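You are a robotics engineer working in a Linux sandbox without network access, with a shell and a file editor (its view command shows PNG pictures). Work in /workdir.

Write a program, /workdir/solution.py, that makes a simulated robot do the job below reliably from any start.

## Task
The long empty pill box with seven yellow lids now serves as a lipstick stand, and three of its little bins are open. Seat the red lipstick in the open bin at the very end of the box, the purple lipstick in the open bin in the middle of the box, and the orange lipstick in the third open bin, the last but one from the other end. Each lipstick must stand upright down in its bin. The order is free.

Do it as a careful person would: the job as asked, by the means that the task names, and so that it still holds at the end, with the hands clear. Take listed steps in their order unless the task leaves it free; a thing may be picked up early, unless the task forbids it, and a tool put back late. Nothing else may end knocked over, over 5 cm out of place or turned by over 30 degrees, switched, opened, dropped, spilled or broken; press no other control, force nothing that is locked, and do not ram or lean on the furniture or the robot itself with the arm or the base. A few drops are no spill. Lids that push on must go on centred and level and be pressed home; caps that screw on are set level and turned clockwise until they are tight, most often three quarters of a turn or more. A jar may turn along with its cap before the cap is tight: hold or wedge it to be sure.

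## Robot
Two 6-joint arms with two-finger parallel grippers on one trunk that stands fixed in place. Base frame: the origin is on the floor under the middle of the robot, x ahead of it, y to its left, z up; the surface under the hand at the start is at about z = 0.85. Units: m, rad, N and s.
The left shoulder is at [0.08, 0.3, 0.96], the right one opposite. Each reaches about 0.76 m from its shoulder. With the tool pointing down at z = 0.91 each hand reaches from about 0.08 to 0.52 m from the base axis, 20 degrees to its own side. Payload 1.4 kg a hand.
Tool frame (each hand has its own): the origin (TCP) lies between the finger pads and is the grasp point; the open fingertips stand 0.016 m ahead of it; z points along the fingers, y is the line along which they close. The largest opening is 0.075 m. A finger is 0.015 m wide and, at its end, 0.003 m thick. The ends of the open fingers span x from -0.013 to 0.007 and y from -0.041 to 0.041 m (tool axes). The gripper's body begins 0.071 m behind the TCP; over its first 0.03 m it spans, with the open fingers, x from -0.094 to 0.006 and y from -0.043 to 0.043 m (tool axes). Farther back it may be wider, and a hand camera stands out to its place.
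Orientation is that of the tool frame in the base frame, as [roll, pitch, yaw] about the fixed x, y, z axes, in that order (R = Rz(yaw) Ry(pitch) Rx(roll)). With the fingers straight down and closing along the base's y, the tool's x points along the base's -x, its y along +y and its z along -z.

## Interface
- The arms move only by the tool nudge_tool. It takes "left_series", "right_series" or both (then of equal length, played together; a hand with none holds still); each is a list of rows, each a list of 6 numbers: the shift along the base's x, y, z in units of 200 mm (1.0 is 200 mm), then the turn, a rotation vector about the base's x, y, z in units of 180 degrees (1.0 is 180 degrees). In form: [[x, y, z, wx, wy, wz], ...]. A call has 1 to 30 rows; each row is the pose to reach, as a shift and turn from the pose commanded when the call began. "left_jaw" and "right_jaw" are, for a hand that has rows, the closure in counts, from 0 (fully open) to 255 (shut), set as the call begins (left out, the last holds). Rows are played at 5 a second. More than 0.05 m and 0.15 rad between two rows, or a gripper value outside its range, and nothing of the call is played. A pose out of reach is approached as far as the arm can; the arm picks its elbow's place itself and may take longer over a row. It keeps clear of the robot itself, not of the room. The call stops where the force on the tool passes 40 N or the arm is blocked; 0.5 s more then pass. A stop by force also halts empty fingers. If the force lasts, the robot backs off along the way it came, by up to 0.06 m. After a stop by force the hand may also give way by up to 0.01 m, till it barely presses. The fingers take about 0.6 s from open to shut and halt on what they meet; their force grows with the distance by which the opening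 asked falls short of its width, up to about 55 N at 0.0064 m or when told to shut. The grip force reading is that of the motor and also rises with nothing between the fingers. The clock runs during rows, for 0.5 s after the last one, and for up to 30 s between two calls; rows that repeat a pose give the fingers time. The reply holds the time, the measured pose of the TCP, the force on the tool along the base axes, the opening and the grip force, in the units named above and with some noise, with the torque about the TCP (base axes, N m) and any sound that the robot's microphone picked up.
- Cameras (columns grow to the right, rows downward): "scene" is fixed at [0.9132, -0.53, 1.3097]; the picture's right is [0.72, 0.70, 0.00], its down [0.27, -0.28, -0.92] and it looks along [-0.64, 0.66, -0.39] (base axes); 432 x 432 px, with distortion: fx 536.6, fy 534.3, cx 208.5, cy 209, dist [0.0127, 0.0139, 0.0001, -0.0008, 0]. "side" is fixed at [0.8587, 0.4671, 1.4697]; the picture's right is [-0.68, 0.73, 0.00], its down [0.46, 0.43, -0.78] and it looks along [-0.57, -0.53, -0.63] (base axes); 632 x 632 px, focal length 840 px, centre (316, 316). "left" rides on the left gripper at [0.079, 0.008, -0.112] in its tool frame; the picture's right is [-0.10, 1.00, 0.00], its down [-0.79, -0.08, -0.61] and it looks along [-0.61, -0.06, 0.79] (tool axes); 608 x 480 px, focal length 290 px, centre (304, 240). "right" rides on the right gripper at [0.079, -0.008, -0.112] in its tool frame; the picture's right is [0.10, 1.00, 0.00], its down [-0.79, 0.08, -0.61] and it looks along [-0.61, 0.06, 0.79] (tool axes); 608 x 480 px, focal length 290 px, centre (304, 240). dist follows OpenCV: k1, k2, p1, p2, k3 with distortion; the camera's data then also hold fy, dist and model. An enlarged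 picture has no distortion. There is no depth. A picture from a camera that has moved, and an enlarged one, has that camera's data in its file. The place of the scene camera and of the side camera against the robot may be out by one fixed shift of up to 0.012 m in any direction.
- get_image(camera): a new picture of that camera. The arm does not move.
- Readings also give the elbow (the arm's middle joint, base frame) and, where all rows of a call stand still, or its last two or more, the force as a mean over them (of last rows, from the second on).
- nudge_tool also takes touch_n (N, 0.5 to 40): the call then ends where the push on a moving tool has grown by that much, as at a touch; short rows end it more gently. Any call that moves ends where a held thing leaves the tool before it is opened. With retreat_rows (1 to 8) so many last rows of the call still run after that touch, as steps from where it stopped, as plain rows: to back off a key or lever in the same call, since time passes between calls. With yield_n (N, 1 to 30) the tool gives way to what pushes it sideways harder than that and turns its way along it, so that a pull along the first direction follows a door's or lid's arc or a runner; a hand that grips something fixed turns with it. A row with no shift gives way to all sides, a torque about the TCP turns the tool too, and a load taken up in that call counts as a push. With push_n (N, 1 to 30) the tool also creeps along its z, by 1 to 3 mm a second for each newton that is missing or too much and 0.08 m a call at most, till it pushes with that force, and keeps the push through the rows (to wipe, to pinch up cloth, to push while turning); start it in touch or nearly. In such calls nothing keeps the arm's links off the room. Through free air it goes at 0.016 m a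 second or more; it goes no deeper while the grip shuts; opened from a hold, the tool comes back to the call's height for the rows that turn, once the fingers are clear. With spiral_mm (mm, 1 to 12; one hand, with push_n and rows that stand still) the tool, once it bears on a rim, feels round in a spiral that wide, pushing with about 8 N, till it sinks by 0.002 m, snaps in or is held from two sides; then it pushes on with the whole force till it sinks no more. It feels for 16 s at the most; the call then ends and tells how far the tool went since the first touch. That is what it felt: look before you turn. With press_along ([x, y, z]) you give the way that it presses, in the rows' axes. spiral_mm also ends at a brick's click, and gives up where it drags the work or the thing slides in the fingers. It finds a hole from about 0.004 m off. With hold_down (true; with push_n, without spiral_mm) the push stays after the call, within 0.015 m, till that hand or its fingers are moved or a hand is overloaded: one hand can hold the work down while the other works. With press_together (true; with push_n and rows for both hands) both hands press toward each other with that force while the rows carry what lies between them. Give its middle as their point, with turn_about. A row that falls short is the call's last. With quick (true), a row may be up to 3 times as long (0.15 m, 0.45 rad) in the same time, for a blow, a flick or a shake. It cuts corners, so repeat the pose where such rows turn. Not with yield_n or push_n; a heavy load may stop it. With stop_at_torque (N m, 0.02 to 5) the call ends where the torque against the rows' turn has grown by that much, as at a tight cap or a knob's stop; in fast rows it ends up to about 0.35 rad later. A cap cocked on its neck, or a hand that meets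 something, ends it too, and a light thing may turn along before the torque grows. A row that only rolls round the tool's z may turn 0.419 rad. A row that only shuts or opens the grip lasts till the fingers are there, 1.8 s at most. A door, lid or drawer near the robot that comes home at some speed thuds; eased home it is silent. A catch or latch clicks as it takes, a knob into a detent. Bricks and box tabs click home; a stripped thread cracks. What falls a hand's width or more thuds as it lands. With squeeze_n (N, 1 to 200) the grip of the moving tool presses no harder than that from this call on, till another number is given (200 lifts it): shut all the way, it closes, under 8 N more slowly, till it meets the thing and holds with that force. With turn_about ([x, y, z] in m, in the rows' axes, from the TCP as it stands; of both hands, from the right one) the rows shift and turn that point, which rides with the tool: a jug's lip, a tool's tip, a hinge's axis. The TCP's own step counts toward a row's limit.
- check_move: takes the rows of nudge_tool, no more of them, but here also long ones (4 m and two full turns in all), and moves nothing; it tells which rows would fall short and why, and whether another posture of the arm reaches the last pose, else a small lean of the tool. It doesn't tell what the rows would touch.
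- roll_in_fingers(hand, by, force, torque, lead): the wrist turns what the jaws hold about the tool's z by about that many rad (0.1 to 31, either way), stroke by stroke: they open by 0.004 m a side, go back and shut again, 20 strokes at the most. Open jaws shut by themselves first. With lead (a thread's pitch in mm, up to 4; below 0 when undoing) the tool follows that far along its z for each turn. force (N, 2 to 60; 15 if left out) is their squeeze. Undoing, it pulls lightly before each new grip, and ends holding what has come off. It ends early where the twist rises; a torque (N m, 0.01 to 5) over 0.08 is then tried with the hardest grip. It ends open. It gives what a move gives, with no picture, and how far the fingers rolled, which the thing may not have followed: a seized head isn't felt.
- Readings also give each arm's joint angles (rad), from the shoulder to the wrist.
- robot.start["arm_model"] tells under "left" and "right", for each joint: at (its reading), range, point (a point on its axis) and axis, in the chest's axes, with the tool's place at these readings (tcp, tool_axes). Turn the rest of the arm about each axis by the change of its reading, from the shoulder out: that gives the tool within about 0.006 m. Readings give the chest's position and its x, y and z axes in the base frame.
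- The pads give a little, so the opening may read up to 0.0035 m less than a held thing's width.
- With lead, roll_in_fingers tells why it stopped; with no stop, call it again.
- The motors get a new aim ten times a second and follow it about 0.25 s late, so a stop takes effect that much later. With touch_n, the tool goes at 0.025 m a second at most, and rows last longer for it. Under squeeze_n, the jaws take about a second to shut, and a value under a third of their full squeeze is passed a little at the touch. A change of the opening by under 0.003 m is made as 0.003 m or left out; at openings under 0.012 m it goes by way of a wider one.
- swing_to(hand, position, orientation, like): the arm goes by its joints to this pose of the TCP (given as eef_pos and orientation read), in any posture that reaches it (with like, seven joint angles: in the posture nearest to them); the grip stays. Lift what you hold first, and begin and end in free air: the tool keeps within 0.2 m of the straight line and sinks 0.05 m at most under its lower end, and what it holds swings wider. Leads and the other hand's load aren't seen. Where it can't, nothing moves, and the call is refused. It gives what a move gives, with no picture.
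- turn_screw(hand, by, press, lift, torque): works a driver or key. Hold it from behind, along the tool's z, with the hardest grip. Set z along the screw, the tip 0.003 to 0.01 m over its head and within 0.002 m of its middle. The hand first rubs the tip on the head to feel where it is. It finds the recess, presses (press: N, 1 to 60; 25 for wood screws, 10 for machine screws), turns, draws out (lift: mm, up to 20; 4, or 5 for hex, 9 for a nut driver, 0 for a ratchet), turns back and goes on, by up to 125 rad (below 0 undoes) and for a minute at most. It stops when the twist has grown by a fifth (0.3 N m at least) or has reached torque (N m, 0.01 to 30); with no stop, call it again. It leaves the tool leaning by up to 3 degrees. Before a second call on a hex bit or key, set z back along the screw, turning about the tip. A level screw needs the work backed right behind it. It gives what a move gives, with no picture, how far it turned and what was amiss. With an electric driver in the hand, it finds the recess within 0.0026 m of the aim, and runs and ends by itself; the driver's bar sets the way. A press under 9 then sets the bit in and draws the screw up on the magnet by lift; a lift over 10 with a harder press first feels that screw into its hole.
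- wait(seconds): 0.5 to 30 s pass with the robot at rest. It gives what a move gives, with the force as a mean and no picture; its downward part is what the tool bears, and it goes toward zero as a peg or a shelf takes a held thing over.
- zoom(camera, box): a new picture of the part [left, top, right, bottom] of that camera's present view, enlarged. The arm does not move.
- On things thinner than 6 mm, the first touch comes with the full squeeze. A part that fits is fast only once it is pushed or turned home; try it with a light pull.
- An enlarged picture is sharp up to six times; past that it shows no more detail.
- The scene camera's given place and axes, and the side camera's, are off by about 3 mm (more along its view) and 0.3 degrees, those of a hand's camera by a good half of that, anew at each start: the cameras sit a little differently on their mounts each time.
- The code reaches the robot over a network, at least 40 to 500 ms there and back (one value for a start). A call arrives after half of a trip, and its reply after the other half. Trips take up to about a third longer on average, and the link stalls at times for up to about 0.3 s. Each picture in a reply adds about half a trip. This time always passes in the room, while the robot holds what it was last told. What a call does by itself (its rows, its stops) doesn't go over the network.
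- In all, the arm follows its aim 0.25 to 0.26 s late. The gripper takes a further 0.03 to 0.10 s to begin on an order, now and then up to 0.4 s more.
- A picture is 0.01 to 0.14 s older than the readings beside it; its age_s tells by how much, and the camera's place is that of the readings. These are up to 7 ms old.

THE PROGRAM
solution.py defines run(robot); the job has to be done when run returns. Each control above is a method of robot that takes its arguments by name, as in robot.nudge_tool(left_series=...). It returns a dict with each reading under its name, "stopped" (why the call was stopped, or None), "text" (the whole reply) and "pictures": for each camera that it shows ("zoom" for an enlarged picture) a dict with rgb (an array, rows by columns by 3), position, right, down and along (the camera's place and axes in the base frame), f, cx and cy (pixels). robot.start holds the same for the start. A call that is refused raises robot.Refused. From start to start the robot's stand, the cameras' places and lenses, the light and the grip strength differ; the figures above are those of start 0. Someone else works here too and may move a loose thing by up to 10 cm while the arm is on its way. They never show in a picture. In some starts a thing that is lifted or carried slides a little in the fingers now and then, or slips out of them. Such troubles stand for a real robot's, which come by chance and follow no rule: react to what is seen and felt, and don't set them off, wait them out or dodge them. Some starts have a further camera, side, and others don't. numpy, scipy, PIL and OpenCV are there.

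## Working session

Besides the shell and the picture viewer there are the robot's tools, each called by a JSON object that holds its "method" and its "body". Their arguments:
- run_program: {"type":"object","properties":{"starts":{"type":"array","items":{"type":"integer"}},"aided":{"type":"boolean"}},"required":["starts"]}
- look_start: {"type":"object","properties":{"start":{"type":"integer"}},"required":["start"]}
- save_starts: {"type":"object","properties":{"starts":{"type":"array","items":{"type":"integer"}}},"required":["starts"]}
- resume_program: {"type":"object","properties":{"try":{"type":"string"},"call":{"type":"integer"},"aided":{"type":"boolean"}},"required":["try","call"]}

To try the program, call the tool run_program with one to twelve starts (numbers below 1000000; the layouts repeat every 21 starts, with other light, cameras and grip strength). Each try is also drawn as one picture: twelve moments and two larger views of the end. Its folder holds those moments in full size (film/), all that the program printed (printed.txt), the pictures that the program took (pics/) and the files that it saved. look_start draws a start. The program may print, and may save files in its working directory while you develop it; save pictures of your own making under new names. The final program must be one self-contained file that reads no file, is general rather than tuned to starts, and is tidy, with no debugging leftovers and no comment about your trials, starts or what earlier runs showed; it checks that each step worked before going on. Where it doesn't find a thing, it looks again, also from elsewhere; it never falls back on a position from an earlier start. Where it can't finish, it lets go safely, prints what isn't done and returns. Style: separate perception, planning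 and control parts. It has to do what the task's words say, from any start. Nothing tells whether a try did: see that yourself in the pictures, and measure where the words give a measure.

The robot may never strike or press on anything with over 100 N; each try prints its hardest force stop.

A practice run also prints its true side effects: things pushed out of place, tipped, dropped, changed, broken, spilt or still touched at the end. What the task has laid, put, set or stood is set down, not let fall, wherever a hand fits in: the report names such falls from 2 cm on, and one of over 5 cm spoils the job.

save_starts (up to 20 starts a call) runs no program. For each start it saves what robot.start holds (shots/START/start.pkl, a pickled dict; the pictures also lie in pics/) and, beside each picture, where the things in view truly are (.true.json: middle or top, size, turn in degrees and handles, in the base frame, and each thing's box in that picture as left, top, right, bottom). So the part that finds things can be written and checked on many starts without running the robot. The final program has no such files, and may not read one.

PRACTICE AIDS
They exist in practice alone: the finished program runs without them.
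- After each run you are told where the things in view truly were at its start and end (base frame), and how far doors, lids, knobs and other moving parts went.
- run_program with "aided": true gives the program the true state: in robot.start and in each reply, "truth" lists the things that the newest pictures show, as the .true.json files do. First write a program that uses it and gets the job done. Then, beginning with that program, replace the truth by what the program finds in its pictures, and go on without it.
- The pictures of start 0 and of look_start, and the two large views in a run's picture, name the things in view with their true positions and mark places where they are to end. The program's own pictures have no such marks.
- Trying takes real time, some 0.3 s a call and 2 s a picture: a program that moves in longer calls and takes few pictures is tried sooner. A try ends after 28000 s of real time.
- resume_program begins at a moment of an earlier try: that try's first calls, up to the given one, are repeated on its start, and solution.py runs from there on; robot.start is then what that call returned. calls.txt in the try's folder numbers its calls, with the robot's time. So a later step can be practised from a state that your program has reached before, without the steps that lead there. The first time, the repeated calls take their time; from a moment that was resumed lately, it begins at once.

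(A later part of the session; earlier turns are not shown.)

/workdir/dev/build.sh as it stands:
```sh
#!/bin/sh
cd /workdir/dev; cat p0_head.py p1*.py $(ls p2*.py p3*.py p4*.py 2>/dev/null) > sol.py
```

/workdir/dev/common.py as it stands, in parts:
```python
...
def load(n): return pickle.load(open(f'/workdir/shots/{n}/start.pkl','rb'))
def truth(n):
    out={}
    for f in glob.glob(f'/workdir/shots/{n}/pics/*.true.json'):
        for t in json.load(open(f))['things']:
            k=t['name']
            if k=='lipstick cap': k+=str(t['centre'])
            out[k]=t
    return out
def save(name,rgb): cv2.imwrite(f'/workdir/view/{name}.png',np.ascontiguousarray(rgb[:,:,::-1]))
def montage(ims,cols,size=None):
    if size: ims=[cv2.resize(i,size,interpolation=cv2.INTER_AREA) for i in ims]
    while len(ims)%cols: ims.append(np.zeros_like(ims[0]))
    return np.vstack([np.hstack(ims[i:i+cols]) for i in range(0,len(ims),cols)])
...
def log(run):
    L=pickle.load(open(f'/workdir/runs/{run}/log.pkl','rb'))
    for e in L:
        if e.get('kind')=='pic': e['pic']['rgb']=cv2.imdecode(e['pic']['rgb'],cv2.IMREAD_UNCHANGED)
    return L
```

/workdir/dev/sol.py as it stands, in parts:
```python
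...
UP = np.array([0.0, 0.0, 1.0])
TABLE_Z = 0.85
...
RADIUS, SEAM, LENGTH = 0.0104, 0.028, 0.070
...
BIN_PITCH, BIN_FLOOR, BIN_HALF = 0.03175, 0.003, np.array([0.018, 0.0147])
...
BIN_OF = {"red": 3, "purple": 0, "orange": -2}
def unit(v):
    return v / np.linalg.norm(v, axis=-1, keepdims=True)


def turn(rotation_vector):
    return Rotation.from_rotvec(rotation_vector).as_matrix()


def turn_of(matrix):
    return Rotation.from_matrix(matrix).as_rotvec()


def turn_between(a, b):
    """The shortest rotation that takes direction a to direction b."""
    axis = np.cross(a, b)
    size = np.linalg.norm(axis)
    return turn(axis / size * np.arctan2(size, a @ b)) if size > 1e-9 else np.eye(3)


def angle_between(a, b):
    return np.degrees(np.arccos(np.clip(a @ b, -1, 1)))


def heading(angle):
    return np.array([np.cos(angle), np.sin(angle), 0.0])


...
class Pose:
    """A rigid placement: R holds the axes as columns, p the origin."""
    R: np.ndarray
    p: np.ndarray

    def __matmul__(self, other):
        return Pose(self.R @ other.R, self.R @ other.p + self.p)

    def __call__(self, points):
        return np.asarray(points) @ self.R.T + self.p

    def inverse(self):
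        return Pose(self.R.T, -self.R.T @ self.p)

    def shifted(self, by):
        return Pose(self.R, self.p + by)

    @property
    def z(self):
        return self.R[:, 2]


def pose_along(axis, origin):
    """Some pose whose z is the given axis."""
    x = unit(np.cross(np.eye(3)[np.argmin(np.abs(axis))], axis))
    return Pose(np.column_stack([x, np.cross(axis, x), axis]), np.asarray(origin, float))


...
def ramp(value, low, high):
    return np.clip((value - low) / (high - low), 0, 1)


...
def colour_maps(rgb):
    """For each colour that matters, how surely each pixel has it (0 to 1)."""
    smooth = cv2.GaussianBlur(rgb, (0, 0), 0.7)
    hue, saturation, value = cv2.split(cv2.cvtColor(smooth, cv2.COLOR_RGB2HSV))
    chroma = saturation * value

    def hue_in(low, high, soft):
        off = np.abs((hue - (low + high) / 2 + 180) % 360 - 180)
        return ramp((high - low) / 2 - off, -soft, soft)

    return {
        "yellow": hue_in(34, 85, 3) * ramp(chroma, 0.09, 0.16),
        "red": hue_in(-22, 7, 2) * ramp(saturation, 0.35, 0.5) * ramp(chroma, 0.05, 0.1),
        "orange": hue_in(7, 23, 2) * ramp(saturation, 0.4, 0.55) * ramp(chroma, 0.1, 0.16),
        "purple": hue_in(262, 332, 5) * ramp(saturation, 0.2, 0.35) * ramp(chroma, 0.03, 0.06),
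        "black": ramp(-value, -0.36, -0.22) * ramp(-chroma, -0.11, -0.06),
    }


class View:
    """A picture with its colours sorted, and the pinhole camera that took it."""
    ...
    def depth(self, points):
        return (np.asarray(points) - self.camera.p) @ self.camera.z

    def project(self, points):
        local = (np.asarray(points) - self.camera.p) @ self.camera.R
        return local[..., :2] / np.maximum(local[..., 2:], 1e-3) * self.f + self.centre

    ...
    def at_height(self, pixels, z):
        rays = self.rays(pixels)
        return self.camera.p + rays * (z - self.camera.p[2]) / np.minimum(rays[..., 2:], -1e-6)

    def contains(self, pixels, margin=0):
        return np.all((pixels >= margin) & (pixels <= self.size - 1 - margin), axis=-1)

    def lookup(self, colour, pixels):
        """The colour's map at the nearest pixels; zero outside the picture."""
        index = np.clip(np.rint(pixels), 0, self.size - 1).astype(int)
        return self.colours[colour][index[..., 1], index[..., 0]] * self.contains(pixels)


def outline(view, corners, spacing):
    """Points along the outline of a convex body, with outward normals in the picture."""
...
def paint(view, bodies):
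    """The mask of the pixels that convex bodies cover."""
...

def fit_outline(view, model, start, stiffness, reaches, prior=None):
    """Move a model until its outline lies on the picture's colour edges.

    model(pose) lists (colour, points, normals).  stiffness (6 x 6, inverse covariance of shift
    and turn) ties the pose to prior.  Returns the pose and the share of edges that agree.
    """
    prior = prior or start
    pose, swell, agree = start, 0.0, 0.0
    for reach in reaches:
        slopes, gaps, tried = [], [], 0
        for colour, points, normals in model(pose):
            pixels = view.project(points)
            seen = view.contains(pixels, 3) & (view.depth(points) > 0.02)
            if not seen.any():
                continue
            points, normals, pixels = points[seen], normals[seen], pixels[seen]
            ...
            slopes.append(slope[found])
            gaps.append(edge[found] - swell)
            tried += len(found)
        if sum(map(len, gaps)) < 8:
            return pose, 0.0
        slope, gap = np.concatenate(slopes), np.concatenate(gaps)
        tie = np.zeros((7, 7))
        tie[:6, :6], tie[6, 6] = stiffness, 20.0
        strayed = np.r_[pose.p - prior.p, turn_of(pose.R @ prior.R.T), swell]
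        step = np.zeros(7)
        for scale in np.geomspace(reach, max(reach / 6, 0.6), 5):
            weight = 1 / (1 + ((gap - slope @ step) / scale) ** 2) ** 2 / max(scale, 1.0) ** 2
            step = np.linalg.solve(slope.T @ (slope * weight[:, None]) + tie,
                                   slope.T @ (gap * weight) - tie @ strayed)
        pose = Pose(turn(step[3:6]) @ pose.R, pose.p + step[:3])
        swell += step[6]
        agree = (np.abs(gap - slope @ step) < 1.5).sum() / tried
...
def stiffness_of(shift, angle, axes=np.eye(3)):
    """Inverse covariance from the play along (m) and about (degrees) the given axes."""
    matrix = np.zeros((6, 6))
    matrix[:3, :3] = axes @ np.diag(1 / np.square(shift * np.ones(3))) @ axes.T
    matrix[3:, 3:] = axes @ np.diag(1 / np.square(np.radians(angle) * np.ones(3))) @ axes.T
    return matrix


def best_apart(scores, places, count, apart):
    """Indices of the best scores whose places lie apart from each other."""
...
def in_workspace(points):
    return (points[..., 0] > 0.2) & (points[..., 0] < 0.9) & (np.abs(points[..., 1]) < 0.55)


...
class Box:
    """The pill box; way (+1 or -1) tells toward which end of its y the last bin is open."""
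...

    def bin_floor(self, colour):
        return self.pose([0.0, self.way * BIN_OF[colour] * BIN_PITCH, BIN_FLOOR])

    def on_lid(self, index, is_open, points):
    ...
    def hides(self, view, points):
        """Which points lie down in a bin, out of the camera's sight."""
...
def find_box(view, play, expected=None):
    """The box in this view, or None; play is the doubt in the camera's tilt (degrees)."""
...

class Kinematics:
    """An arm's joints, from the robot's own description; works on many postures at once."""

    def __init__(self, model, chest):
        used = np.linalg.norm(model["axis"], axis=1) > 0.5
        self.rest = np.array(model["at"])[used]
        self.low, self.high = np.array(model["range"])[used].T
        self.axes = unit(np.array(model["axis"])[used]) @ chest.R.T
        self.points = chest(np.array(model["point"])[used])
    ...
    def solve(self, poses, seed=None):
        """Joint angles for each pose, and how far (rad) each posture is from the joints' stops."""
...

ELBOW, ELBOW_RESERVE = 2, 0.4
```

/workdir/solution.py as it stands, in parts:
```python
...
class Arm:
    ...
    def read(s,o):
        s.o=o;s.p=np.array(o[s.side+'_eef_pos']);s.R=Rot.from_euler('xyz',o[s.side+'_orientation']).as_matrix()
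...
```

```bash
cd /workdir/dev; cat > t_v1.py <<'E'
from common import *
L=log('005_start15')
ims=[e['pic']['rgb'] for e in L if e['kind']=='pic' and e['label'] in('red far','red near','red around','red lifted','red hoverzoom','red left')]
save('v1',montage(ims,3,(506,400)))
s=load(15); print(s['arm_model']['left']); print([k for k in s])
E
python t_v1.py; cat t_cal.py; cat t_lag.py; cat t_box2.py
```

```text
{'at': [0.00454, 0.46548, 0.0, 1.62752, 1.0451, 1.56573, -0.00489], 'range': [[-2.58309, 3.01942], [-1.53589, 2.05949], [0.0, 0.0], [0.03491, 3.05433], [-1.53589, 1.53589], [0.03491, 3.10669], [-2.05949, 2.05949]], 'point': [[0.06, 0.3, -0.0409], [0.08, 0.2999, 0.0], [0.08, 0.2999, 0.0], [0.1985, 0.2993, 0.2359], [0.4408, 0.2982, 0.1657], [0.4805, 0.2981, 0.0919], [0.4412, 0.2981, 0.0564]], 'axis': [[0.0, 0.0, -1.0], [0.0046, 1.0, 0.0], [0.0, 0.0, 0.0], [0.0046, 1.0, 0.0], [0.0046, 1.0, 0.0], [1.0, -0.0046, 0.0036], [-0.0036, 0.005, 1.0]], 'slides': [False, False, False, False, False, False, False], 'tcp': [0.3976, 0.2978, -0.0747], 'tool_axes': [[-1.0, 0.0095, -0.0036], [0.0095, 0.9999, -0.005], [0.0036, -0.005, -1.0]]}
['stopped', 'text', 'time', 'left_eef_pos', 'left_orientation', 'left_force', 'left_wrist_torque', 'left_opening', 'left_grasp_force', 'left_joint angles', 'left_elbow', 'right_eef_pos', 'right_orientation', 'right_force', 'right_wrist_torque', 'right_opening', 'right_grasp_force', 'right_joint angles', 'right_elbow', 'chest position', 'chest axes', 'pictures', 'arm_model']
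from common import *
import sol
from sol import *
from scipy.optimize import minimize
D=pickle.load(open('boxhand2.pkl','rb'))
items=[(View(p),b) for n,l,p,b,H,Ht,m,tr in D[::3] if m>.85 and ('hover' in l or 'left' in l)]
for nm in ('001_zoom','002_zoom','003_zoom','005_zoom','006_zoom','007_zoom'):
    v=View(pic('004_start5',nm));b=Box(Pose(np.eye(3),np.array([.58,0,.85])),1)
    for i in range(3): b,m=fit_box(v,b,stiffness_of(.05,[1,1,5]))
    print(nm,round(m,2),b.pose.p)
    if m>.4: items.append((v,b))
print(len(items))
names=['len','wid','th','top','hx','hz','back','open']
x=np.array([.046,.0305,.0024,.023,.02,.0206,0,np.radians(115)])
def lids(b,x):
    top=x[3]-x[5];c=list(product((-x[0],x[6]),(-x[1]/2,x[1]/2),(top-x[2],top)))
    return [(b.pose@Pose(turn([0,x[7]*(i in(3,0,-2)),0]),np.array([x[4],i*BIN_PITCH,x[5]])))(c) for i in range(-3,4)]
for it in range(12):
    A=np.zeros((8,8));g=np.zeros(8);res=[];sw=[]
    for j,(v,b) in enumerate(items):
        ls=lids(b,x);taken=paint(v,ls)|(cv2.dilate(in_front(v).astype(np.uint8),np.ones((3,3),np.uint8))>0)
        J=[];r=[]
        dl=[lids(b,x+1e-5*e) for e in np.eye(8)]
        for k,l in enumerate(ls):
            if v.depth(l).min()<.03: continue
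            P,n=outline(v,l,3.);u=v.project(P);ok=v.contains(u,6)
            for o in (2,4):
                q=np.clip(np.rint(u+o*n),0,v.size-1).astype(int);ok&=~taken[q[:,1],q[:,0]]
            if not ok.any(): continue
            P,n,u=P[ok],n[ok],u[ok];e,f=find_edges(v,'yellow',u,n,4)
            P,n,u,e=P[f],n[f],u[f],e[f]
            W=np.c_[P,np.ones(len(P))]@np.linalg.pinv(np.c_[l,np.ones(8)])
            cols=[((v.project(W@d[k])-u)*n).sum(1)/1e-5 for d in dl]
            cols+=[((v.project(P+1e-5*a)-u)*n).sum(1)/1e-5 for a in np.eye(3)]+[((v.project(P+1e-5*np.cross(a,P-b.pose.p))-u)*n).sum(1)/1e-5 for a in np.eye(3)]+[np.ones(len(P))]
            J.append(np.array(cols).T);r.append(e)
        J=np.concatenate(J);r=np.concatenate(r);w=1/(1+(r/1.2)**2)**2
        H=J.T@(J*w[:,None]);h=J.T@(r*w);H[14,14]+=20;H[8:14,8:14]+=np.eye(6)*1e2
        K=np.linalg.solve(H[8:,8:],np.c_[H[8:,:8],h[8:]])
        A+=H[:8,:8]-H[:8,8:]@K[:,:8];g+=h[:8]-H[:8,8:]@K[:,8];res.append(np.median(np.abs(r)));items[j]=(v,b,K)
    A+=np.diag([1e4,1e4,1e4,1e14,1e14,1e4,1e4,1e12]);dx=np.linalg.solve(A,g);x+=dx
    for j,(v,b,K) in enumerate(items):
        d=K[:,8]-K[:,:8]@dx;sw.append(d[6]);items[j]=(v,Box(Pose(turn(d[3:6])@b.pose.R,b.pose.p+d[:3]),1))
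    print(dict(zip(names,np.round(x*1e3,2).tolist())),np.round(np.mean(res),3),np.round(np.percentile(sw,[5,50,95]),2))
from common import *
from sol import *
rows=[]
for n in (15,25,9,2,8):
    L=log(f'005_start{n}');s=L[0]['o']
    for side in ('left','right'):
        K=Kinematics(s['arm_model'][side],Pose(np.eye(3),np.array([0,0,.96])))
        M=[e for e in L if e['kind']=='move' and e['side']==side]
        q,_=K.solve([Pose(e['R'],e['p']) for e in M]);c,_=K.solve([Pose(e['cR'],e['cp']) for e in M])
        dq=np.diff(q,axis=0);lag=(c-q)[1:]*1e3
        txt=f'{n} {side:5s}'
        for j in range(6):
            for m in (dq[:,j]>.003,dq[:,j]<-.003):
                txt+=' %5.1f~%3.1f'%(np.median(lag[m,j]),np.std(lag[m,j])) if m.any() else '     -    '
            txt+=' |'
        print(txt)
        if n==8 and side=='left':
            for a,b in list(zip(dq*1e3,lag))[:24]: print('   ',np.round(a),np.round(b,1))
from common import *
from sol import *
import sol,time,sys
D=pickle.load(open('boxhand.pkl','rb'))
def overlay(v,bodies,col=(0,0,255),k=1):
    im=np.ascontiguousarray((np.clip(v.rgb,0,1)*255).astype(np.uint8))
    for c in bodies:
        if v.depth(c).min()>.02:
            h=cv2.convexHull(v.project(c).astype(np.float32));cv2.polylines(im,[np.rint(h*16).astype(np.int32)],True,col,1,cv2.LINE_AA,4)
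    return im
if __name__=='__main__':
  out=[];ims=[]
  for n in (15,25,9,2,8,35):
    for e in log(f'005_start{n}'):
        if e['kind']!='pic' or e['cam'] not in('left','right') or e['box']: continue
        t={t['name']:t for t in e['truth']}
        k=t.get('thursday cell of the morning pill box')
        if not k: continue
        a=np.array([np.r_[(Ht.p-H.p),(turn_of(Ht.R@H.R.T))] for m,l,p,b,H,Ht in D if m==n and l.startswith('orange')==(e['cam']=='right')]).mean(0)
        H=Pose(e['R'],e['p']);Ht=Pose(turn(a[3:])@H.R,H.p+a[:3])
        Bt=Pose(turn(UP*np.radians(k['yaw']+90)),np.array(k['top'])-[0,0,.003])
        v=View(e['pic']);b,m=fit_box(v,Box(H@Ht.inverse()@Bt,1),stiffness_of(.05,[4,4,20]))
        out.append((n,e['label'],e['pic'],b,H,Bt@b.pose.inverse()@H,m,e['truth']))
        if m<.78:
            print(n,e['label'],round(m,2))
            if len(ims)<12:
                y=np.repeat((v.colours['yellow']*255).astype(np.uint8)[...,None],3,2)
                ims+=[overlay(v,b.lids())[::-1,::-1][160:400],y[::-1,::-1][160:400]]
  pickle.dump(out,open('boxhand2.pkl','wb'))
  print(np.percentile([o[6] for o in out],[0,5,25,50,75,100]))
  if ims: save('a',montage(ims,2))
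```

View /workdir/view/v1.png

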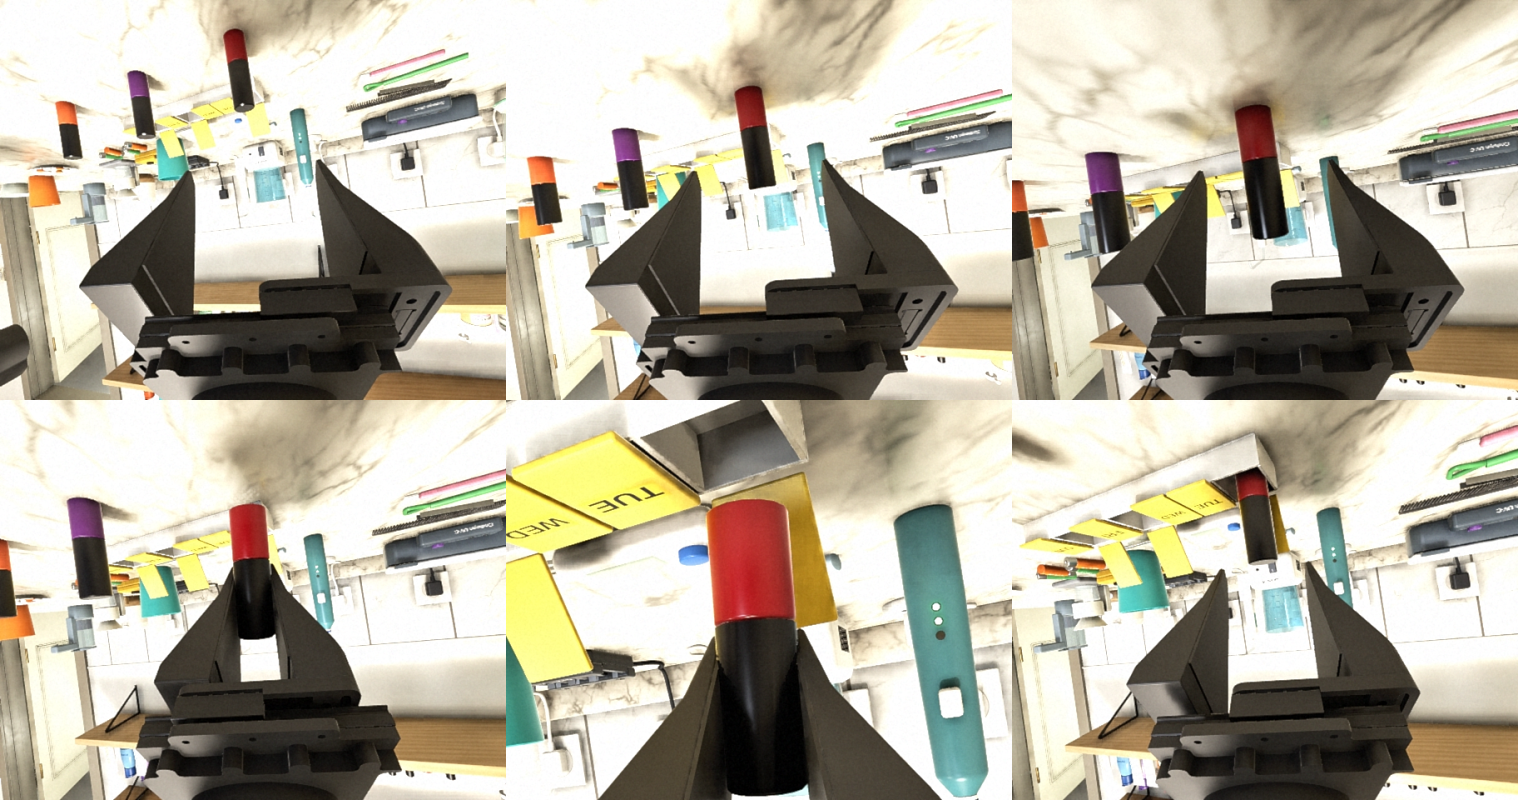

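```bash
cd /workdir/dev; python - <<'E'
s=open('p2_plan.py').read()
s=s.replace("\nELBOW, ELBOW_RESERVE = 2, 0.4\n","")
s=s.replace("class Kinematics:","ELBOW, ELBOW_RESERVE = 2, 0.4\n\n\nclass Kinematics:")
open('p2_plan.py','w').write(s)
E
cat > t_reach.py <<'E'
from common import *
from sol import *
s=load(15)
K={k:Kinematics(s['arm_model'][k],Pose(np.eye(3),np.array([0,0,.96]))) for k in('left','right')}
def hand(w):
    S=[]
    for z,lo,hi,t in ((.0145,-.006,.001,.003),(.008,-.011,.005,.004),(-.005,-.017,.004,.007),(-.025,-.03,.001,.012),(-.045,-.047,-.002,.018),(-.06,-.08,-.005,.024)):
        for x in np.linspace(lo,hi,3):
            for sg in(1,-1): S.append((x,sg*(w+t)/2,z,t/2))
    S+=[(x,y,-.086,.016) for x in np.linspace(-.08,-.008,4) for y in(-.028,0,.028)]
    S+=[(-.045,0,z,.036) for z in(-.12,-.15,-.18,-.21,-.24)]+[(-.083,0,-.11,.02)]
    S+=[(x,0,-.13,.008) for x in np.arange(-.01,.075,.01)]+[(.085,0,-.122,.02)]
    return np.array(S)
def tool(a,point,lean,spin,depth=0):
    ref=UP if abs(a[2])<.7 else np.array([1.,0,0])
    u=unit(ref-a*(ref@a))*(-1 if abs(a[2])<.7 else 1)
    u=turn(a*np.radians(spin))@u;l=np.radians(lean)
    z=-np.cos(l)*a+np.sin(l)*u;y=np.cross(a,u)
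    return Pose(np.column_stack([np.cross(y,z),y,z]),point-depth*z)
H=hand(.045)
def clear(P): return np.array([(p(H[:,:3])[:,2]-H[:,3]).min()-.85 for p in P])
def feas(side,P,m=.002):
    q,r=K[side].solve(P);return (r>.08)&(clear(P)>m)
if __name__=='__main__':
  leans=list(range(-70,75,10))
  print('standing: feasible spins per lean (left arm)')
  for pt in ((.63,.145),(.63,.05),(.63,-.0135),(.58,.095),(.58,-.0635),(.53,.05),(.48,0),(.48,.12),(.45,.2),(.42,.1)):
    out=[]
    for l in leans:
        sp=np.arange(-180,180,10)
        f=feas('left',[tool(UP,np.r_[pt,.905],l,x) for x in sp],.006)
        az=(sp+(180 if l<0 else 0)+180)%360-180
        out.append('%d:[%d,%d]'%(l,az[f].min(),az[f].max()) if f.any() else '')
    print(pt,' '.join(o for o in out if o))
  print('lying: feasible leans by heading of the cap')
  for pt in ((.45,-.14),(.48,0),(.53,.05),(.58,.17),(.58,.05)):
    print(pt)
    for hd in range(0,360,30):
        a=heading(np.radians(hd));o=''
        for side in K:
            ls=np.array([l for l in range(-150,151,5) if abs(l)>=30])
            f=np.zeros(len(ls),bool)
            for sp in (-15,0,15):
                f|=feas(side,[tool(a,np.r_[pt,.8604],l,sp if l>0 else 180+sp,.007) for l in ls],-.004 if sp else .001)
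            rs=[];
            for l,k in zip(ls,f):
                if k:
                    if rs and l-rs[-1][1]==5: rs[-1][1]=int(l)
                    else: rs.append([int(l),int(l)])
            o+=f' {side} {str(rs):34s}'
        print('  ',hd,o)
E
./build.sh; time python t_reach.py
```

```text
standing: feasible spins per lean (left arm)
(0.63, 0.145) 40:[-50,20] 50:[-70,40] 60:[-70,40]
(0.63, 0.05) 40:[-30,-10] 50:[-60,20] 60:[-70,30]
(0.63, -0.0135) 50:[-50,-10] 60:[-70,10]
(0.58, 0.095) -50:[-90,40] -40:[-90,40] -30:[-80,40] 30:[-60,20] 40:[-80,30] 50:[-80,40] 60:[-90,40]
(0.58, -0.0635) 50:[-70,0] 60:[-80,10]
(0.53, 0.05) -50:[-100,40] -40:[-100,40] -30:[-100,40] -20:[-90,40] -10:[-90,-90] 20:[-50,-10] 30:[-90,30] 40:[-90,40] 50:[-100,40] 60:[-100,40]
(0.48, 0) -50:[-110,40] -40:[-110,40] -30:[-110,40] -20:[-110,40] -10:[-100,30] 20:[-90,20] 30:[-100,30] 40:[-110,40] 50:[-110,40] 60:[-110,40]
(0.48, 0.12) -50:[-100,60] -40:[-110,60] -30:[-110,60] -20:[-110,70] -10:[-120,70] 0:[-140,90] 10:[-130,90] 20:[-120,70] 30:[-110,70] 40:[-110,60] 50:[-100,60] 60:[-100,50]
(0.45, 0.2) -50:[-100,70] -40:[-110,80] -30:[-110,80] -20:[-120,90] -10:[-150,120] 0:[-130,100] 10:[-120,100] 20:[-120,90] 30:[-110,90] 40:[-110,80] 50:[-100,70] 60:[-90,70]
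(0.42, 0.1) -50:[-120,60] -40:[-120,60] -30:[-130,70] -20:[-130,80] -10:[-150,90] 0:[-140,80] 10:[-140,80] 20:[-130,80] 30:[-130,70] 40:[-120,60] 50:[-110,60] 60:[-110,50]
lying: feasible leans by heading of the cap
(0.45, -0.14)
   0  left [[125, 140]]                       right [[90, 140]]                       
   30  left [[125, 140]]                       right [[90, 140]]                       
   60  left [[-55, -40]]                       right [[90, 140]]                       
   90  left [[-55, -40]]                       right [[-90, -75], [90, 140]]           
   120  left [[-60, -40]]                       right [[-90, -40], [90, 130]]           
   150  left [[-60, -40]]                       right [[-90, -40]]                      
   180  left [[-55, -40]]                       right [[-90, -40]]                      
   210  left [[-55, -40]]                       right [[-90, -40]]                      
   240  left [[125, 140]]                       right [[-90, -40]]                      
   270  left [[125, 140]]                       right [[-90, -40], [90, 105]]           
   300  left [[120, 140]]                       right [[-90, -50], [90, 140]]           
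   330  left [[120, 140]]                       right [[90, 140]]                       
(0.48, 0)
   0  left [[105, 140]]                       right [[105, 140]]                      
   30  left [[-90, -90], [105, 140]]           right [[105, 140]]                      
   60  left [[-55, -40], [125, 130]]           right [[105, 140]]                      
   90  left [[-75, -40]]                       right [[105, 140]]                      
   120  left [[-75, -40]]                       right [[-55, -50], [125, 140]]          
   150  left [[-75, -40]]                       right [[-75, -40], [90, 90]]            
   180  left [[-75, -40]]                       right [[-75, -40]]                      
   210  left [[-75, -40], [90, 90]]             right [[-75, -40]]                      
   240  left [[-55, -50], [125, 140]]           right [[-75, -40]]                      
   270  left [[105, 140]]                       right [[-75, -40]]                      
   300  left [[105, 140]]                       right [[-55, -40], [125, 130]]          
   330  left [[105, 140]]                       right [[-90, -90], [105, 140]]          
(0.53, 0.05)
   0  left [[110, 140]]                       right [[125, 140]]                      
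   30  left [[115, 140]]                       right [[120, 140]]                      
   60  left [[-55, -40], [125, 140]]           right [[120, 140]]                      
   90  left [[-65, -40]]                       right [[125, 140]]                      
   120  left [[-70, -40]]                       right []                                
   150  left [[-70, -40]]                       right [[-55, -40]]                      
   180  left [[-70, -40]]                       right [[-55, -40]]                      
   210  left [[-65, -40]]                       right [[-60, -40]]                      
   240  left [[-55, -40], [125, 140]]           right [[-60, -40]]                      
   270  left [[115, 140]]                       right [[-55, -40]]                      
   300  left [[110, 140]]                       right []                                
   330  left [[110, 140]]                       right [[125, 140]]                      
(0.58, 0.17)
   0  left [[110, 140]]                       right []                                
   30  left [[110, 140]]                       right []                                
   60  left [[125, 140]]                       right []                                
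   90  left [[-55, -40]]                       right []                                
   120  left [[-70, -40]]                       right []                                
   150  left [[-70, -40]]                       right []                                
   180  left [[-70, -40]]                       right []                                
   210  left [[-70, -40]]                       right []                                
   240  left [[-55, -40]]                       right []                                
   270  left [[125, 140]]                       right []                                
   300  left [[110, 140]]                       right []                                
   330  left [[110, 140]]                       right []                                
(0.58, 0.05)
   0  left [[120, 140]]                       right [[125, 140]]                      
   30  left [[125, 140]]                       right [[130, 140]]                      
   60  left []                                 right [[125, 140]]                      
   90  left [[-55, -40]]                       right [[130, 140]]                      
   120  left [[-60, -40]]                       right []                                
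   150  left [[-60, -40]]                       right [[-45, -40]]                      
   180  left [[-60, -40]]                       right [[-55, -40]]                      
   210  left [[-55, -40]]                       right [[-50, -40]]                      
   240  left []                                 right [[-55, -40]]                      
   270  left [[125, 140]]                       right [[-50, -40]]                      
   300  left [[120, 140]]                       right []                                
   330  left [[120, 140]]                       right [[135, 140]]                      
real	0m7.095s
user	0m7.253s
sys	0m0.028s
```

```bash
cd /workdir/dev; ls /workdir/runs/005_start35; grep -v '^$' /workdir/runs/005_start35/printed.txt | head; ls /workdir/runs; python - <<'E'
from common import *
ims=[load(n)['pictures']['scene']['rgb'] for n in range(0,21)]
save('v1',montage(ims,7,(240,240)))
t=truth(0)
for k,v in t.items(): print(k,{a:b for a,b in v.items() if a not in('name','box')})
E
```

```text
calls.txt
film
film.png
log.pkl
pics
printed.txt
solution.py
stopped in row 6 (right hand): the held thing left the tool; the commanded pose is now the measured one
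003_start5
004_start5
005_start15
005_start2
005_start25
005_start35
005_start8
005_start9
red lipstick {'centre': [0.48, 0.17, 0.882], 'size': [0.021, 0.021, 0.064], 'yaw': -90.0, 'tilt': 0, 'foot_top_z': [0.85, 0.914]}
monday cell of the morning pill box {'top': [0.58, 0.145, 0.853], 'size': [0.029, 0.036], 'yaw': -90.0}
purple lipstick {'centre': [0.48, 0.05, 0.882], 'size': [0.021, 0.021, 0.064], 'yaw': -90.0, 'tilt': 0, 'foot_top_z': [0.85, 0.914]}
thursday cell of the morning pill box {'top': [0.58, 0.05, 0.853], 'size': [0.029, 0.036], 'yaw': -90.0}
orange lipstick {'centre': [0.48, -0.07, 0.882], 'size': [0.021, 0.021, 0.064], 'yaw': -90.0, 'tilt': 0, 'foot_top_z': [0.85, 0.914]}
saturday cell of the morning pill box {'top': [0.58, -0.013, 0.853], 'size': [0.029, 0.036], 'yaw': -90.0}
lipstick cap[0.48, 0.17, 0.899] {'centre': [0.48, 0.17, 0.899], 'size': [0.021, 0.021, 0.042], 'yaw': -90.0, 'tilt': 0, 'foot_top_z': [0.878, 0.92]}
lipstick cap[0.48, -0.07, 0.899] {'centre': [0.48, -0.07, 0.899], 'size': [0.021, 0.021, 0.042], 'yaw': -90.0, 'tilt': 0, 'foot_top_z': [0.878, 0.92]}
oils drawer {'centre': [0.571, 0.364, 0.716], 'handles': [[0.403, 0.364, 0.72]], 'moves': 'slides', 'axis': [-1.0, 0.0, 0.0], 'now': 0.0, 'shut_open': [0.0, 0.312]}
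tuesday lid of the morning pill box {'centre': [0.577, 0.114, 0.872], 'handles': [[0.556, 0.114, 0.872]], 'moves': 'turns', 'axis': [0.0, 1.0, 0.0], 'pivot': [0.6, 0.114, 0.871], 'now': -0.0, 'shut_open': [0.0, 115.0]}
monday lid of the morning pill box {'centre': [0.611, 0.145, 0.892], 'handles': [[0.62, 0.145, 0.91]], 'moves': 'turns', 'axis': [0.0, 1.0, 0.0], 'pivot': [0.6, 0.145, 0.871], 'now': 115.0, 'shut_open': [0.0, 115.0]}
lipstick cap[0.48, 0.05, 0.899] {'centre': [0.48, 0.05, 0.899], 'size': [0.021, 0.021, 0.042], 'yaw': -90.0, 'tilt': 0, 'foot_top_z': [0.878, 0.92]}
wednesday lid of the morning pill box {'centre': [0.577, 0.082, 0.872], 'handles': [[0.556, 0.082, 0.872]], 'moves': 'turns', 'axis': [0.0, 1.0, 0.0], 'pivot': [0.6, 0.082, 0.871], 'now': -0.0, 'shut_open': [0.0, 115.0]}
battery drawer {'centre': [0.571, -0.114, 0.716], 'handles': [[0.403, -0.114, 0.72]], 'moves': 'slides', 'axis': [-1.0, 0.0, 0.0], 'now': 0.0, 'shut_open': [0.0, 0.312]}
morning pill box {'centre': [0.58, 0.05, 0.86], 'size': [0.224, 0.04, 0.02], 'yaw': -90.0, 'tilt': 0, 'foot_top_z': [0.85, 0.87]}
sunday lid of the morning pill box {'centre': [0.577, -0.045, 0.872], 'handles': [[0.556, -0.045, 0.872]], 'moves': 'turns', 'axis': [0.0, 1.0, 0.0], 'pivot': [0.6, -0.045, 0.871], 'now': -0.0, 'shut_open': [0.0, 115.0]}
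```

View /workdir/view/v1.png

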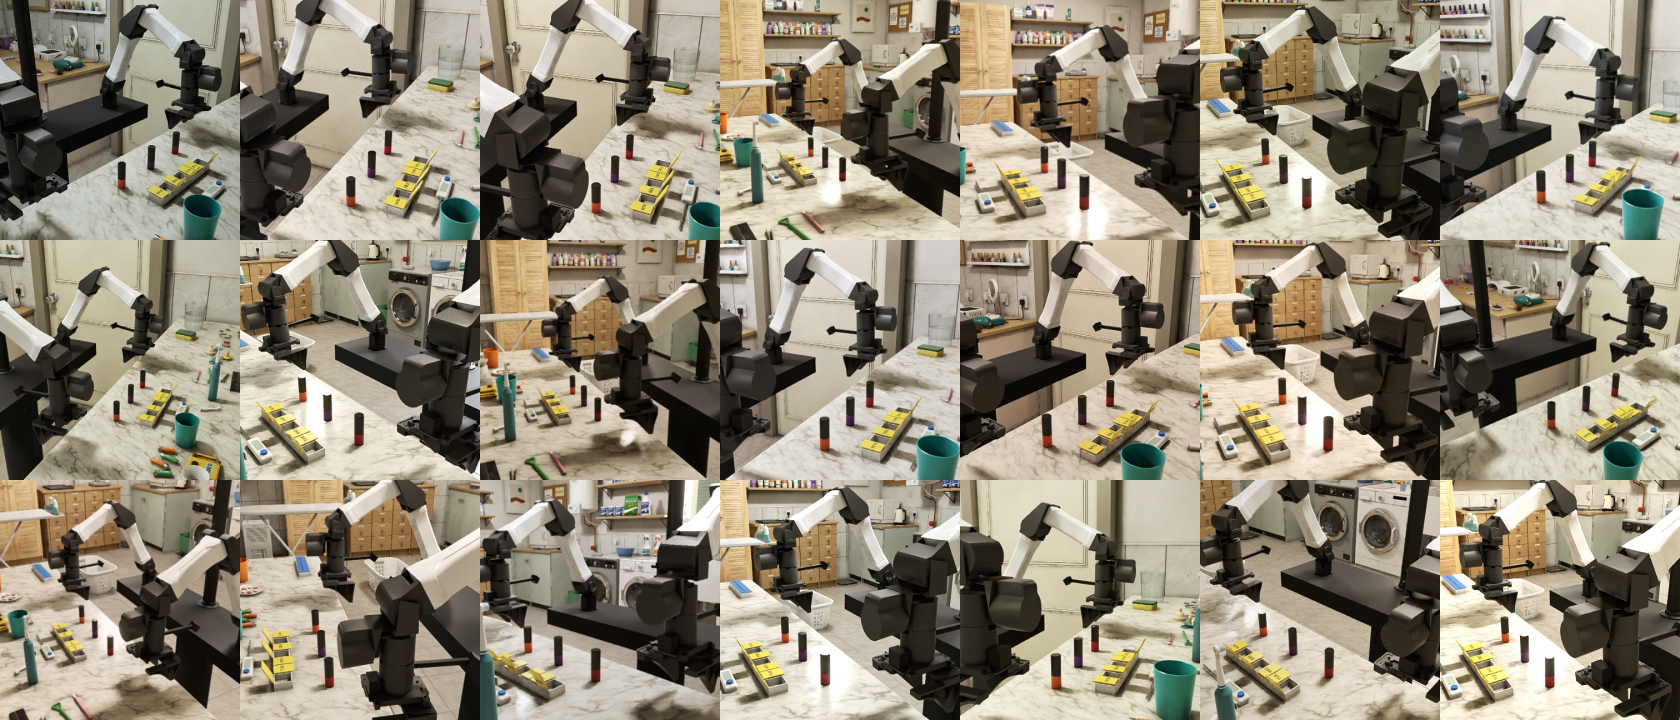

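```bash
cd /workdir/dev; python - <<'E'
s=open('p1_percept.py').read()
s=s.replace('''        "red": hue_in(-22, 7, 2) *''','''        "red": hue_in(-22, 9.5, 2) *''').replace('''"orange": hue_in(7, 23, 2)''','''"orange": hue_in(9.5, 25, 2)''')
s=s.replace('''        "black": ramp(-value, -0.36, -0.22) * ramp(-chroma, -0.11, -0.06),
''','''        "black": ramp(-value, -0.36, -0.22) * ramp(-chroma, -0.11, -0.06),
        "dull": ramp(-value, -0.55, -0.35) * ramp(-chroma, -0.13, -0.08),
        "dark": -np.log(np.maximum(value, 0) + 0.1),
''')
open('p1_percept.py','w').write(s)
E
cat > p1_percept_b.py <<'E'

def ring(radius, height, count=24):
    angles = np.arange(count) * 2 * np.pi / count
    return np.column_stack([radius * np.cos(angles), radius * np.sin(angles), np.full(count, height)])


def tube(low, high, radius=RADIUS):
    return np.vstack([ring(radius, low), ring(radius, high)])


def lipstick_outline(view, colour, pose, box, gripped_at):
    """The edges of a lipstick whose foot is at the pose's origin and whose cap is along its z."""
    if view.depth(pose(tube(0, LENGTH))).min() < 0.03:
        return []
    pixel_radius = RADIUS * view.f / view.depth(pose.p)
    points, normals = outline(view, pose(tube(0, LENGTH)), np.clip(pixel_radius / 10, 1.0, 4.0))
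    height = (points - pose.p) @ pose.z
    seam = pose(ring(RADIUS, SEAM, 48))
    outward = unit(seam - pose([0, 0, SEAM]))
    facing = (outward * unit(view.camera.p - seam)).sum(axis=1) > 0.3
    seam, outward = seam[facing], outward[facing]
    tangent = unit(view.project(seam + 1e-4 * np.cross(pose.z, outward)) - view.project(seam))
    across = tangent[:, ::-1] * [1, -1]
    toward_cap = view.project(seam + 1e-3 * pose.z) - view.project(seam)
    across *= np.sign((across * toward_cap).sum(axis=1, keepdims=True))
    bare = np.ones(len(points), bool) if box is None else ~box.hides(view, points)
    if gripped_at is not None:
        bare &= (np.abs(height - gripped_at) > 0.02) | (height > LENGTH - 1e-4)
    base, cap = bare & (height < SEAM - 0.002), bare & (height > SEAM + 0.002)
    return [(colour, points[base], normals[base]), (colour, seam, across),
            ("dark", points[cap], normals[cap])]


def lipstick_match(view, colour, pose, box):
    """How well a lipstick there explains the picture (0 to 1)."""
    if view.depth(pose(tube(-0.008, LENGTH))).min() < 0.03:
        return 0.0
    blur = 1.5 * view.depth(pose.p) / view.f + 0.0005
    angles, heights = np.meshgrid(np.arange(24) * np.pi / 12, np.arange(0.001, LENGTH, 0.002))
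    outward = np.column_stack([np.cos(angles).ravel(), np.sin(angles).ravel(), np.zeros(angles.size)])
    heights = heights.ravel()
    points = pose(RADIUS * outward + heights[:, None] * UP)
    facing = ((outward @ pose.R.T) * unit(view.camera.p - points)).sum(axis=1)
    pixels = view.project(points)
    shown = (facing > 0.6 * facing.max()) & view.contains(pixels)
    if box is not None:
        shown &= ~box.hides(view, points - blur * UP)
    base = shown & (heights > blur) & (heights < SEAM - blur)
    cap = shown & (heights > SEAM + blur) & (heights < LENGTH - blur)
    if base.sum() < 6 or cap.sum() < 20:
        return 0.0
    patch = view.colours[colour] > 0.5
    own = (patch & paint(view, [pose(tube(-blur, SEAM + blur, RADIUS + blur))])).sum()
    near = (patch & paint(view, [pose(tube(-0.008, SEAM + 0.008, RADIUS + 0.008))])).sum()
    coloured = (view.lookup(colour, pixels[base]) > 0.4).mean()
    capped = (view.lookup("dull", pixels[cap]) > 0.4).mean()
    return min(coloured / 0.9, 1) * min(capped / 0.8, 1) * own / max(near, 1)


def fit_lipstick(view, colour, guess, stiffness, box, gripped_at=None):
    """Refine a guess of a lipstick; returns its pose and how well that fits (0 to 1)."""
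    widest = int(np.clip(0.8 * RADIUS * view.f / max(view.depth(guess.p), 0.05), 4, 40))
    reaches = [widest, widest, widest, (widest + 3) // 2, (widest + 9) // 4, 3, 3]
    pose, agree = fit_outline(view, lambda at: lipstick_outline(view, colour, at, box, gripped_at),
                              guess, stiffness, reaches)
    return guess.redirected(pose.z, pose.p), lipstick_match(view, colour, pose, box) * np.sqrt(agree)


def blobs(view, colour):
    """Middle and area of each patch of a colour."""
    mask = cv2.morphologyEx((view.colours[colour] > 0.5).astype(np.uint8), cv2.MORPH_CLOSE,
                            np.ones((3, 3), np.uint8))
    _, _, stats, middles = cv2.connectedComponentsWithStats(mask)
    return [blob for blob in zip(middles[1:], stats[1:, cv2.CC_STAT_AREA]) if blob[1] >= 12]


def directions(tilts, count):
    """Unit vectors at these tilts from the vertical (degrees), evenly spread in heading."""
    return np.array([np.sin(tilt) * heading(angle) + np.cos(tilt) * UP for tilt in np.radians(tilts)
                     for angle in np.arange(count) * 2 * np.pi / count])


def guess_lipsticks(view, colour, axes, heights, count):
    """Likely poses with one of these axes and the middle of the base at one of these heights."""
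    middles = []
    for (pixel, area), z in product(blobs(view, colour), heights):
        middle = view.at_height(pixel, z)
        if in_workspace(middle) and 6e-5 < area * (view.depth(middle) / view.f) ** 2 < 13e-4:
            middles.append(middle)
    if not middles:
        return []
    middles, axes = np.repeat(middles, len(axes), axis=0), np.tile(axes, (len(middles), 1))
    sight = unit(middles - view.camera.p)
    aside = unit(np.cross(axes, sight) + 1e-9)
    onward = np.cross(sight, aside)

    def share(name, along, offsets=(0.0,)):
        return np.mean([view.lookup(name, view.project(middles + a * axes + offset))
                        for a in along for offset in offsets], axis=0)

    beside = (0.016 * aside, -0.016 * aside)
    scores = (share(colour, (-0.008, 0, 0.008)) + share("dull", (0.026, 0.036, 0.046, 0.054))
              - share(colour, (0,), beside) - 0.4 * share("dull", (0.03, 0.05), beside)
              - 0.2 * share("dull", (LENGTH - SEAM / 2,), (0.014 * onward,)))
    chosen = best_apart(scores, np.hstack([middles, 0.03 * axes]), count, 0.015)
    return [pose_along(axes[i], middles[i] - axes[i] * SEAM / 2) for i in chosen if scores[i] > 0.7]


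def find_lipstick(view, colour, box, play, expected=None):
    """A lipstick's pose and fit: standing, seated or lying if that explains the picture, else leaning.

    play is the doubt in the camera's tilt (degrees); its doubt in height goes with it.
    """
    resting = stiffness_of([0.05, 0.05, 0.001 * play], [play, play, 30])
    free = stiffness_of([0.05, 0.05, 0.008], 20)
    seats = [box.seat(name) for name in BIN_OF] if box is not None else []
    stages = [
        lambda: [(expected, resting)] if expected is not None else [],
        lambda: [(guess, resting) for guess in
                 guess_lipsticks(view, colour, UP[None], [TABLE_Z + SEAM / 2], 2)
                 + [seat for seat in seats if view.lookup(colour, view.project(
                     seat(ring(RADIUS / 2, SEAM - 0.004)))).max() > 0.5]
                 + guess_lipsticks(view, colour, directions([90], 24), [TABLE_Z + RADIUS], 2)],
        lambda: [(guess, free) for guess in guess_lipsticks(
            view, colour, directions([15, 35, 55, 75, 90, 110], 16), TABLE_Z + np.array([0.018, 0.034]), 4)],
    ]
    best, best_fit = None, 0.0
    for stage, guesses in enumerate(stages):
        for guess, stiffness in guesses():
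            pose, fit = fit_lipstick(view, colour, guess, stiffness, box)
            if fit - 0.1 * (stage == 2) > best_fit:
                best, best_fit = pose, fit
        if best_fit > 0.8:
            break
    return (best, best_fit) if best_fit > 0.5 else (None, 0.0)
E
python - <<'E'
s=open('p0_head.py').read()
s=s.replace('''    @property
    def z(self):''','''    def redirected(self, axis, origin):
        """The nearest pose that has this z and this origin."""
        return Pose(turn_between(self.z, axis) @ self.R, np.asarray(origin, float))

    @property
    def z(self):''')
open('p0_head.py','w').write(s)
s=open('p1_percept.py').read()
s=s.replace('''    def bin_floor(self, colour):
        return self.pose([0.0, self.way * BIN_OF[colour] * BIN_PITCH, BIN_FLOOR])
''','''    def seat(self, colour):
        """The pose of a lipstick that stands in the middle of this colour's bin."""
        return Pose(self.pose.R, self.pose([0.0, self.way * BIN_OF[colour] * BIN_PITCH, BIN_FLOOR]))
''')
s=s.replace('''def fit_outline(view, model, start, stiffness, reaches, prior=None):''','''def fit_outline(view, model, guess, stiffness, reaches):''').replace('''    prior = prior or start
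    pose, swell, agree = start, 0.0, 0.0''','''    pose, swell, agree = guess, 0.0, 0.0''').replace("ties the pose to prior.","ties the pose to the guess.").replace("pose.p - prior.p, turn_of(pose.R @ prior.R.T)","pose.p - guess.p, turn_of(pose.R @ guess.R.T)")
open('p1_percept.py','w').write(s)
E
cat > t_lipfix.py <<'E'
from common import *
from sol import *
import time
R=[];t0=time.time()
for n in range(40):
    s=load(n);T=truth(n)
    for cam in('scene','side'):
        v=View(s['pictures'][cam]);b=find_box(v,.3)
        if b is None: print(n,cam,'no box');continue
        off=b.pose.p-np.r_[T['morning pill box']['centre'][:2],.85]
        v.camera=v.camera.shifted(-off);b=Box(b.pose.shifted(-off),b.way)
        for c in BIN_OF:
            p,f=find_lipstick(v,c,b,.3)
            if p is None: print(n,cam,c,'none');continue
            e=p.p-np.r_[T[c+' lipstick']['centre'][:2],.85];tl=angle_between(p.z,UP)
            R.append(np.r_[e*1e3,tl,f])
            if np.linalg.norm(e)>.006 or tl>5 or f<.7: print(n,cam,c,R[-1].round(2))
print(np.percentile(R,[0,5,50,95,100],axis=0).round(2),time.time()-t0)
E
./build.sh; python t_lipfix.py
```

```text
Traceback (most recent call last):
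  File "/workdir/dev/t_lipfix.py", line 10, in <module>
    off=b.pose.p-np.r_[T['morning pill box']['centre'][:2],.85]
                       ~^^^^^^^^^^^^^^^^^^^^
KeyError: 'morning pill box'
```

```bash
cd /workdir/dev; sed -i "s/T\['morning pill box'\]\['centre'\]\[:2\]/np.array(T['purple lipstick']['centre'][:2])+[.1,0]/" t_lipfix.py; python t_lipfix.py
```

```text
2 side red [ 0.61 -1.71 13.37 11.02  0.8 ]
3 scene purple [ 5.5  13.23 10.4  89.99  0.91]
4 scene red [ 5.81 11.98 10.39 89.99  0.88]
4 side orange [-0.3  -2.46 18.21  8.88  0.75]
12 scene purple [-0.67  0.08 -0.    0.06  0.51]
12 side orange [0.09 0.29 0.03 1.79 0.62]
14 scene purple [-1.01 -0.52 -0.    0.01  0.59]
14 side red [-0.58  2.21 17.26  7.89  0.79]
20 scene purple none
32 side red [ 3.03 -4.34  0.24  6.09  0.83]
[[-2.4  -4.34 -0.04  0.    0.51]
 [-1.32 -1.6  -0.03  0.02  0.83]
 [-0.06 -0.1  -0.01  0.07  0.97]
 [ 0.83  1.43  0.01  0.17  0.98]
 [ 5.81 13.23 18.21 89.99  0.99]] 39.27130842208862
```

```bash
cd /workdir/dev; cat > t_lipv.py <<'E'
from common import *
from sol import *
def crop(v,pt,poses,maps,size=.07,out=250):
    u=v.project(pt);r=size*v.f/v.depth(pt);k=out/(2*r)
    M=np.array([[k,0,-(u[0]-r)*k],[0,k,-(u[1]-r)*k]])
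    im=cv2.warpAffine((np.clip(v.rgb,0,1)*255).astype(np.uint8),M,(out,out),flags=cv2.INTER_CUBIC)
    for p in poses:
        if p is None: continue
        for c in (tube(0,SEAM),tube(SEAM,LENGTH)):
            h=cv2.convexHull(((v.project(p(c))-u+r)*k).astype(np.float32));cv2.polylines(im,[np.rint(h*16).astype(np.int32)],True,(0,255,0),1,cv2.LINE_AA,4)
    m=np.dstack([np.clip(v.colours[x],0,1)*255 for x in maps]).astype(np.uint8)
    return [im,cv2.warpAffine(m,M,(out,out),flags=cv2.INTER_NEAREST)]
if __name__=='__main__':
  ims=[]
  for n,cam,c in ((2,'side','red'),(3,'scene','purple'),(4,'scene','red'),(4,'side','orange'),(12,'scene','purple'),(12,'side','orange'),(14,'scene','purple'),(20,'scene','purple'),(32,'side','red')):
    s=load(n);T=truth(n);v=View(s['pictures'][cam]);b=find_box(v,.3)
    off=b.pose.p-np.r_[np.array(T['purple lipstick']['centre'][:2])+[.1,0],.85]
    v.camera=v.camera.shifted(-off);b=Box(b.pose.shifted(-off),b.way)
    p,f=find_lipstick(v,c,b,.3)
    ims+=crop(v,np.array(T[c+' lipstick']['centre']),[p],(c,'dull','black'))
  save('v1',montage(ims,6))
E
python t_lipv.py
```

```text
(no output)
```

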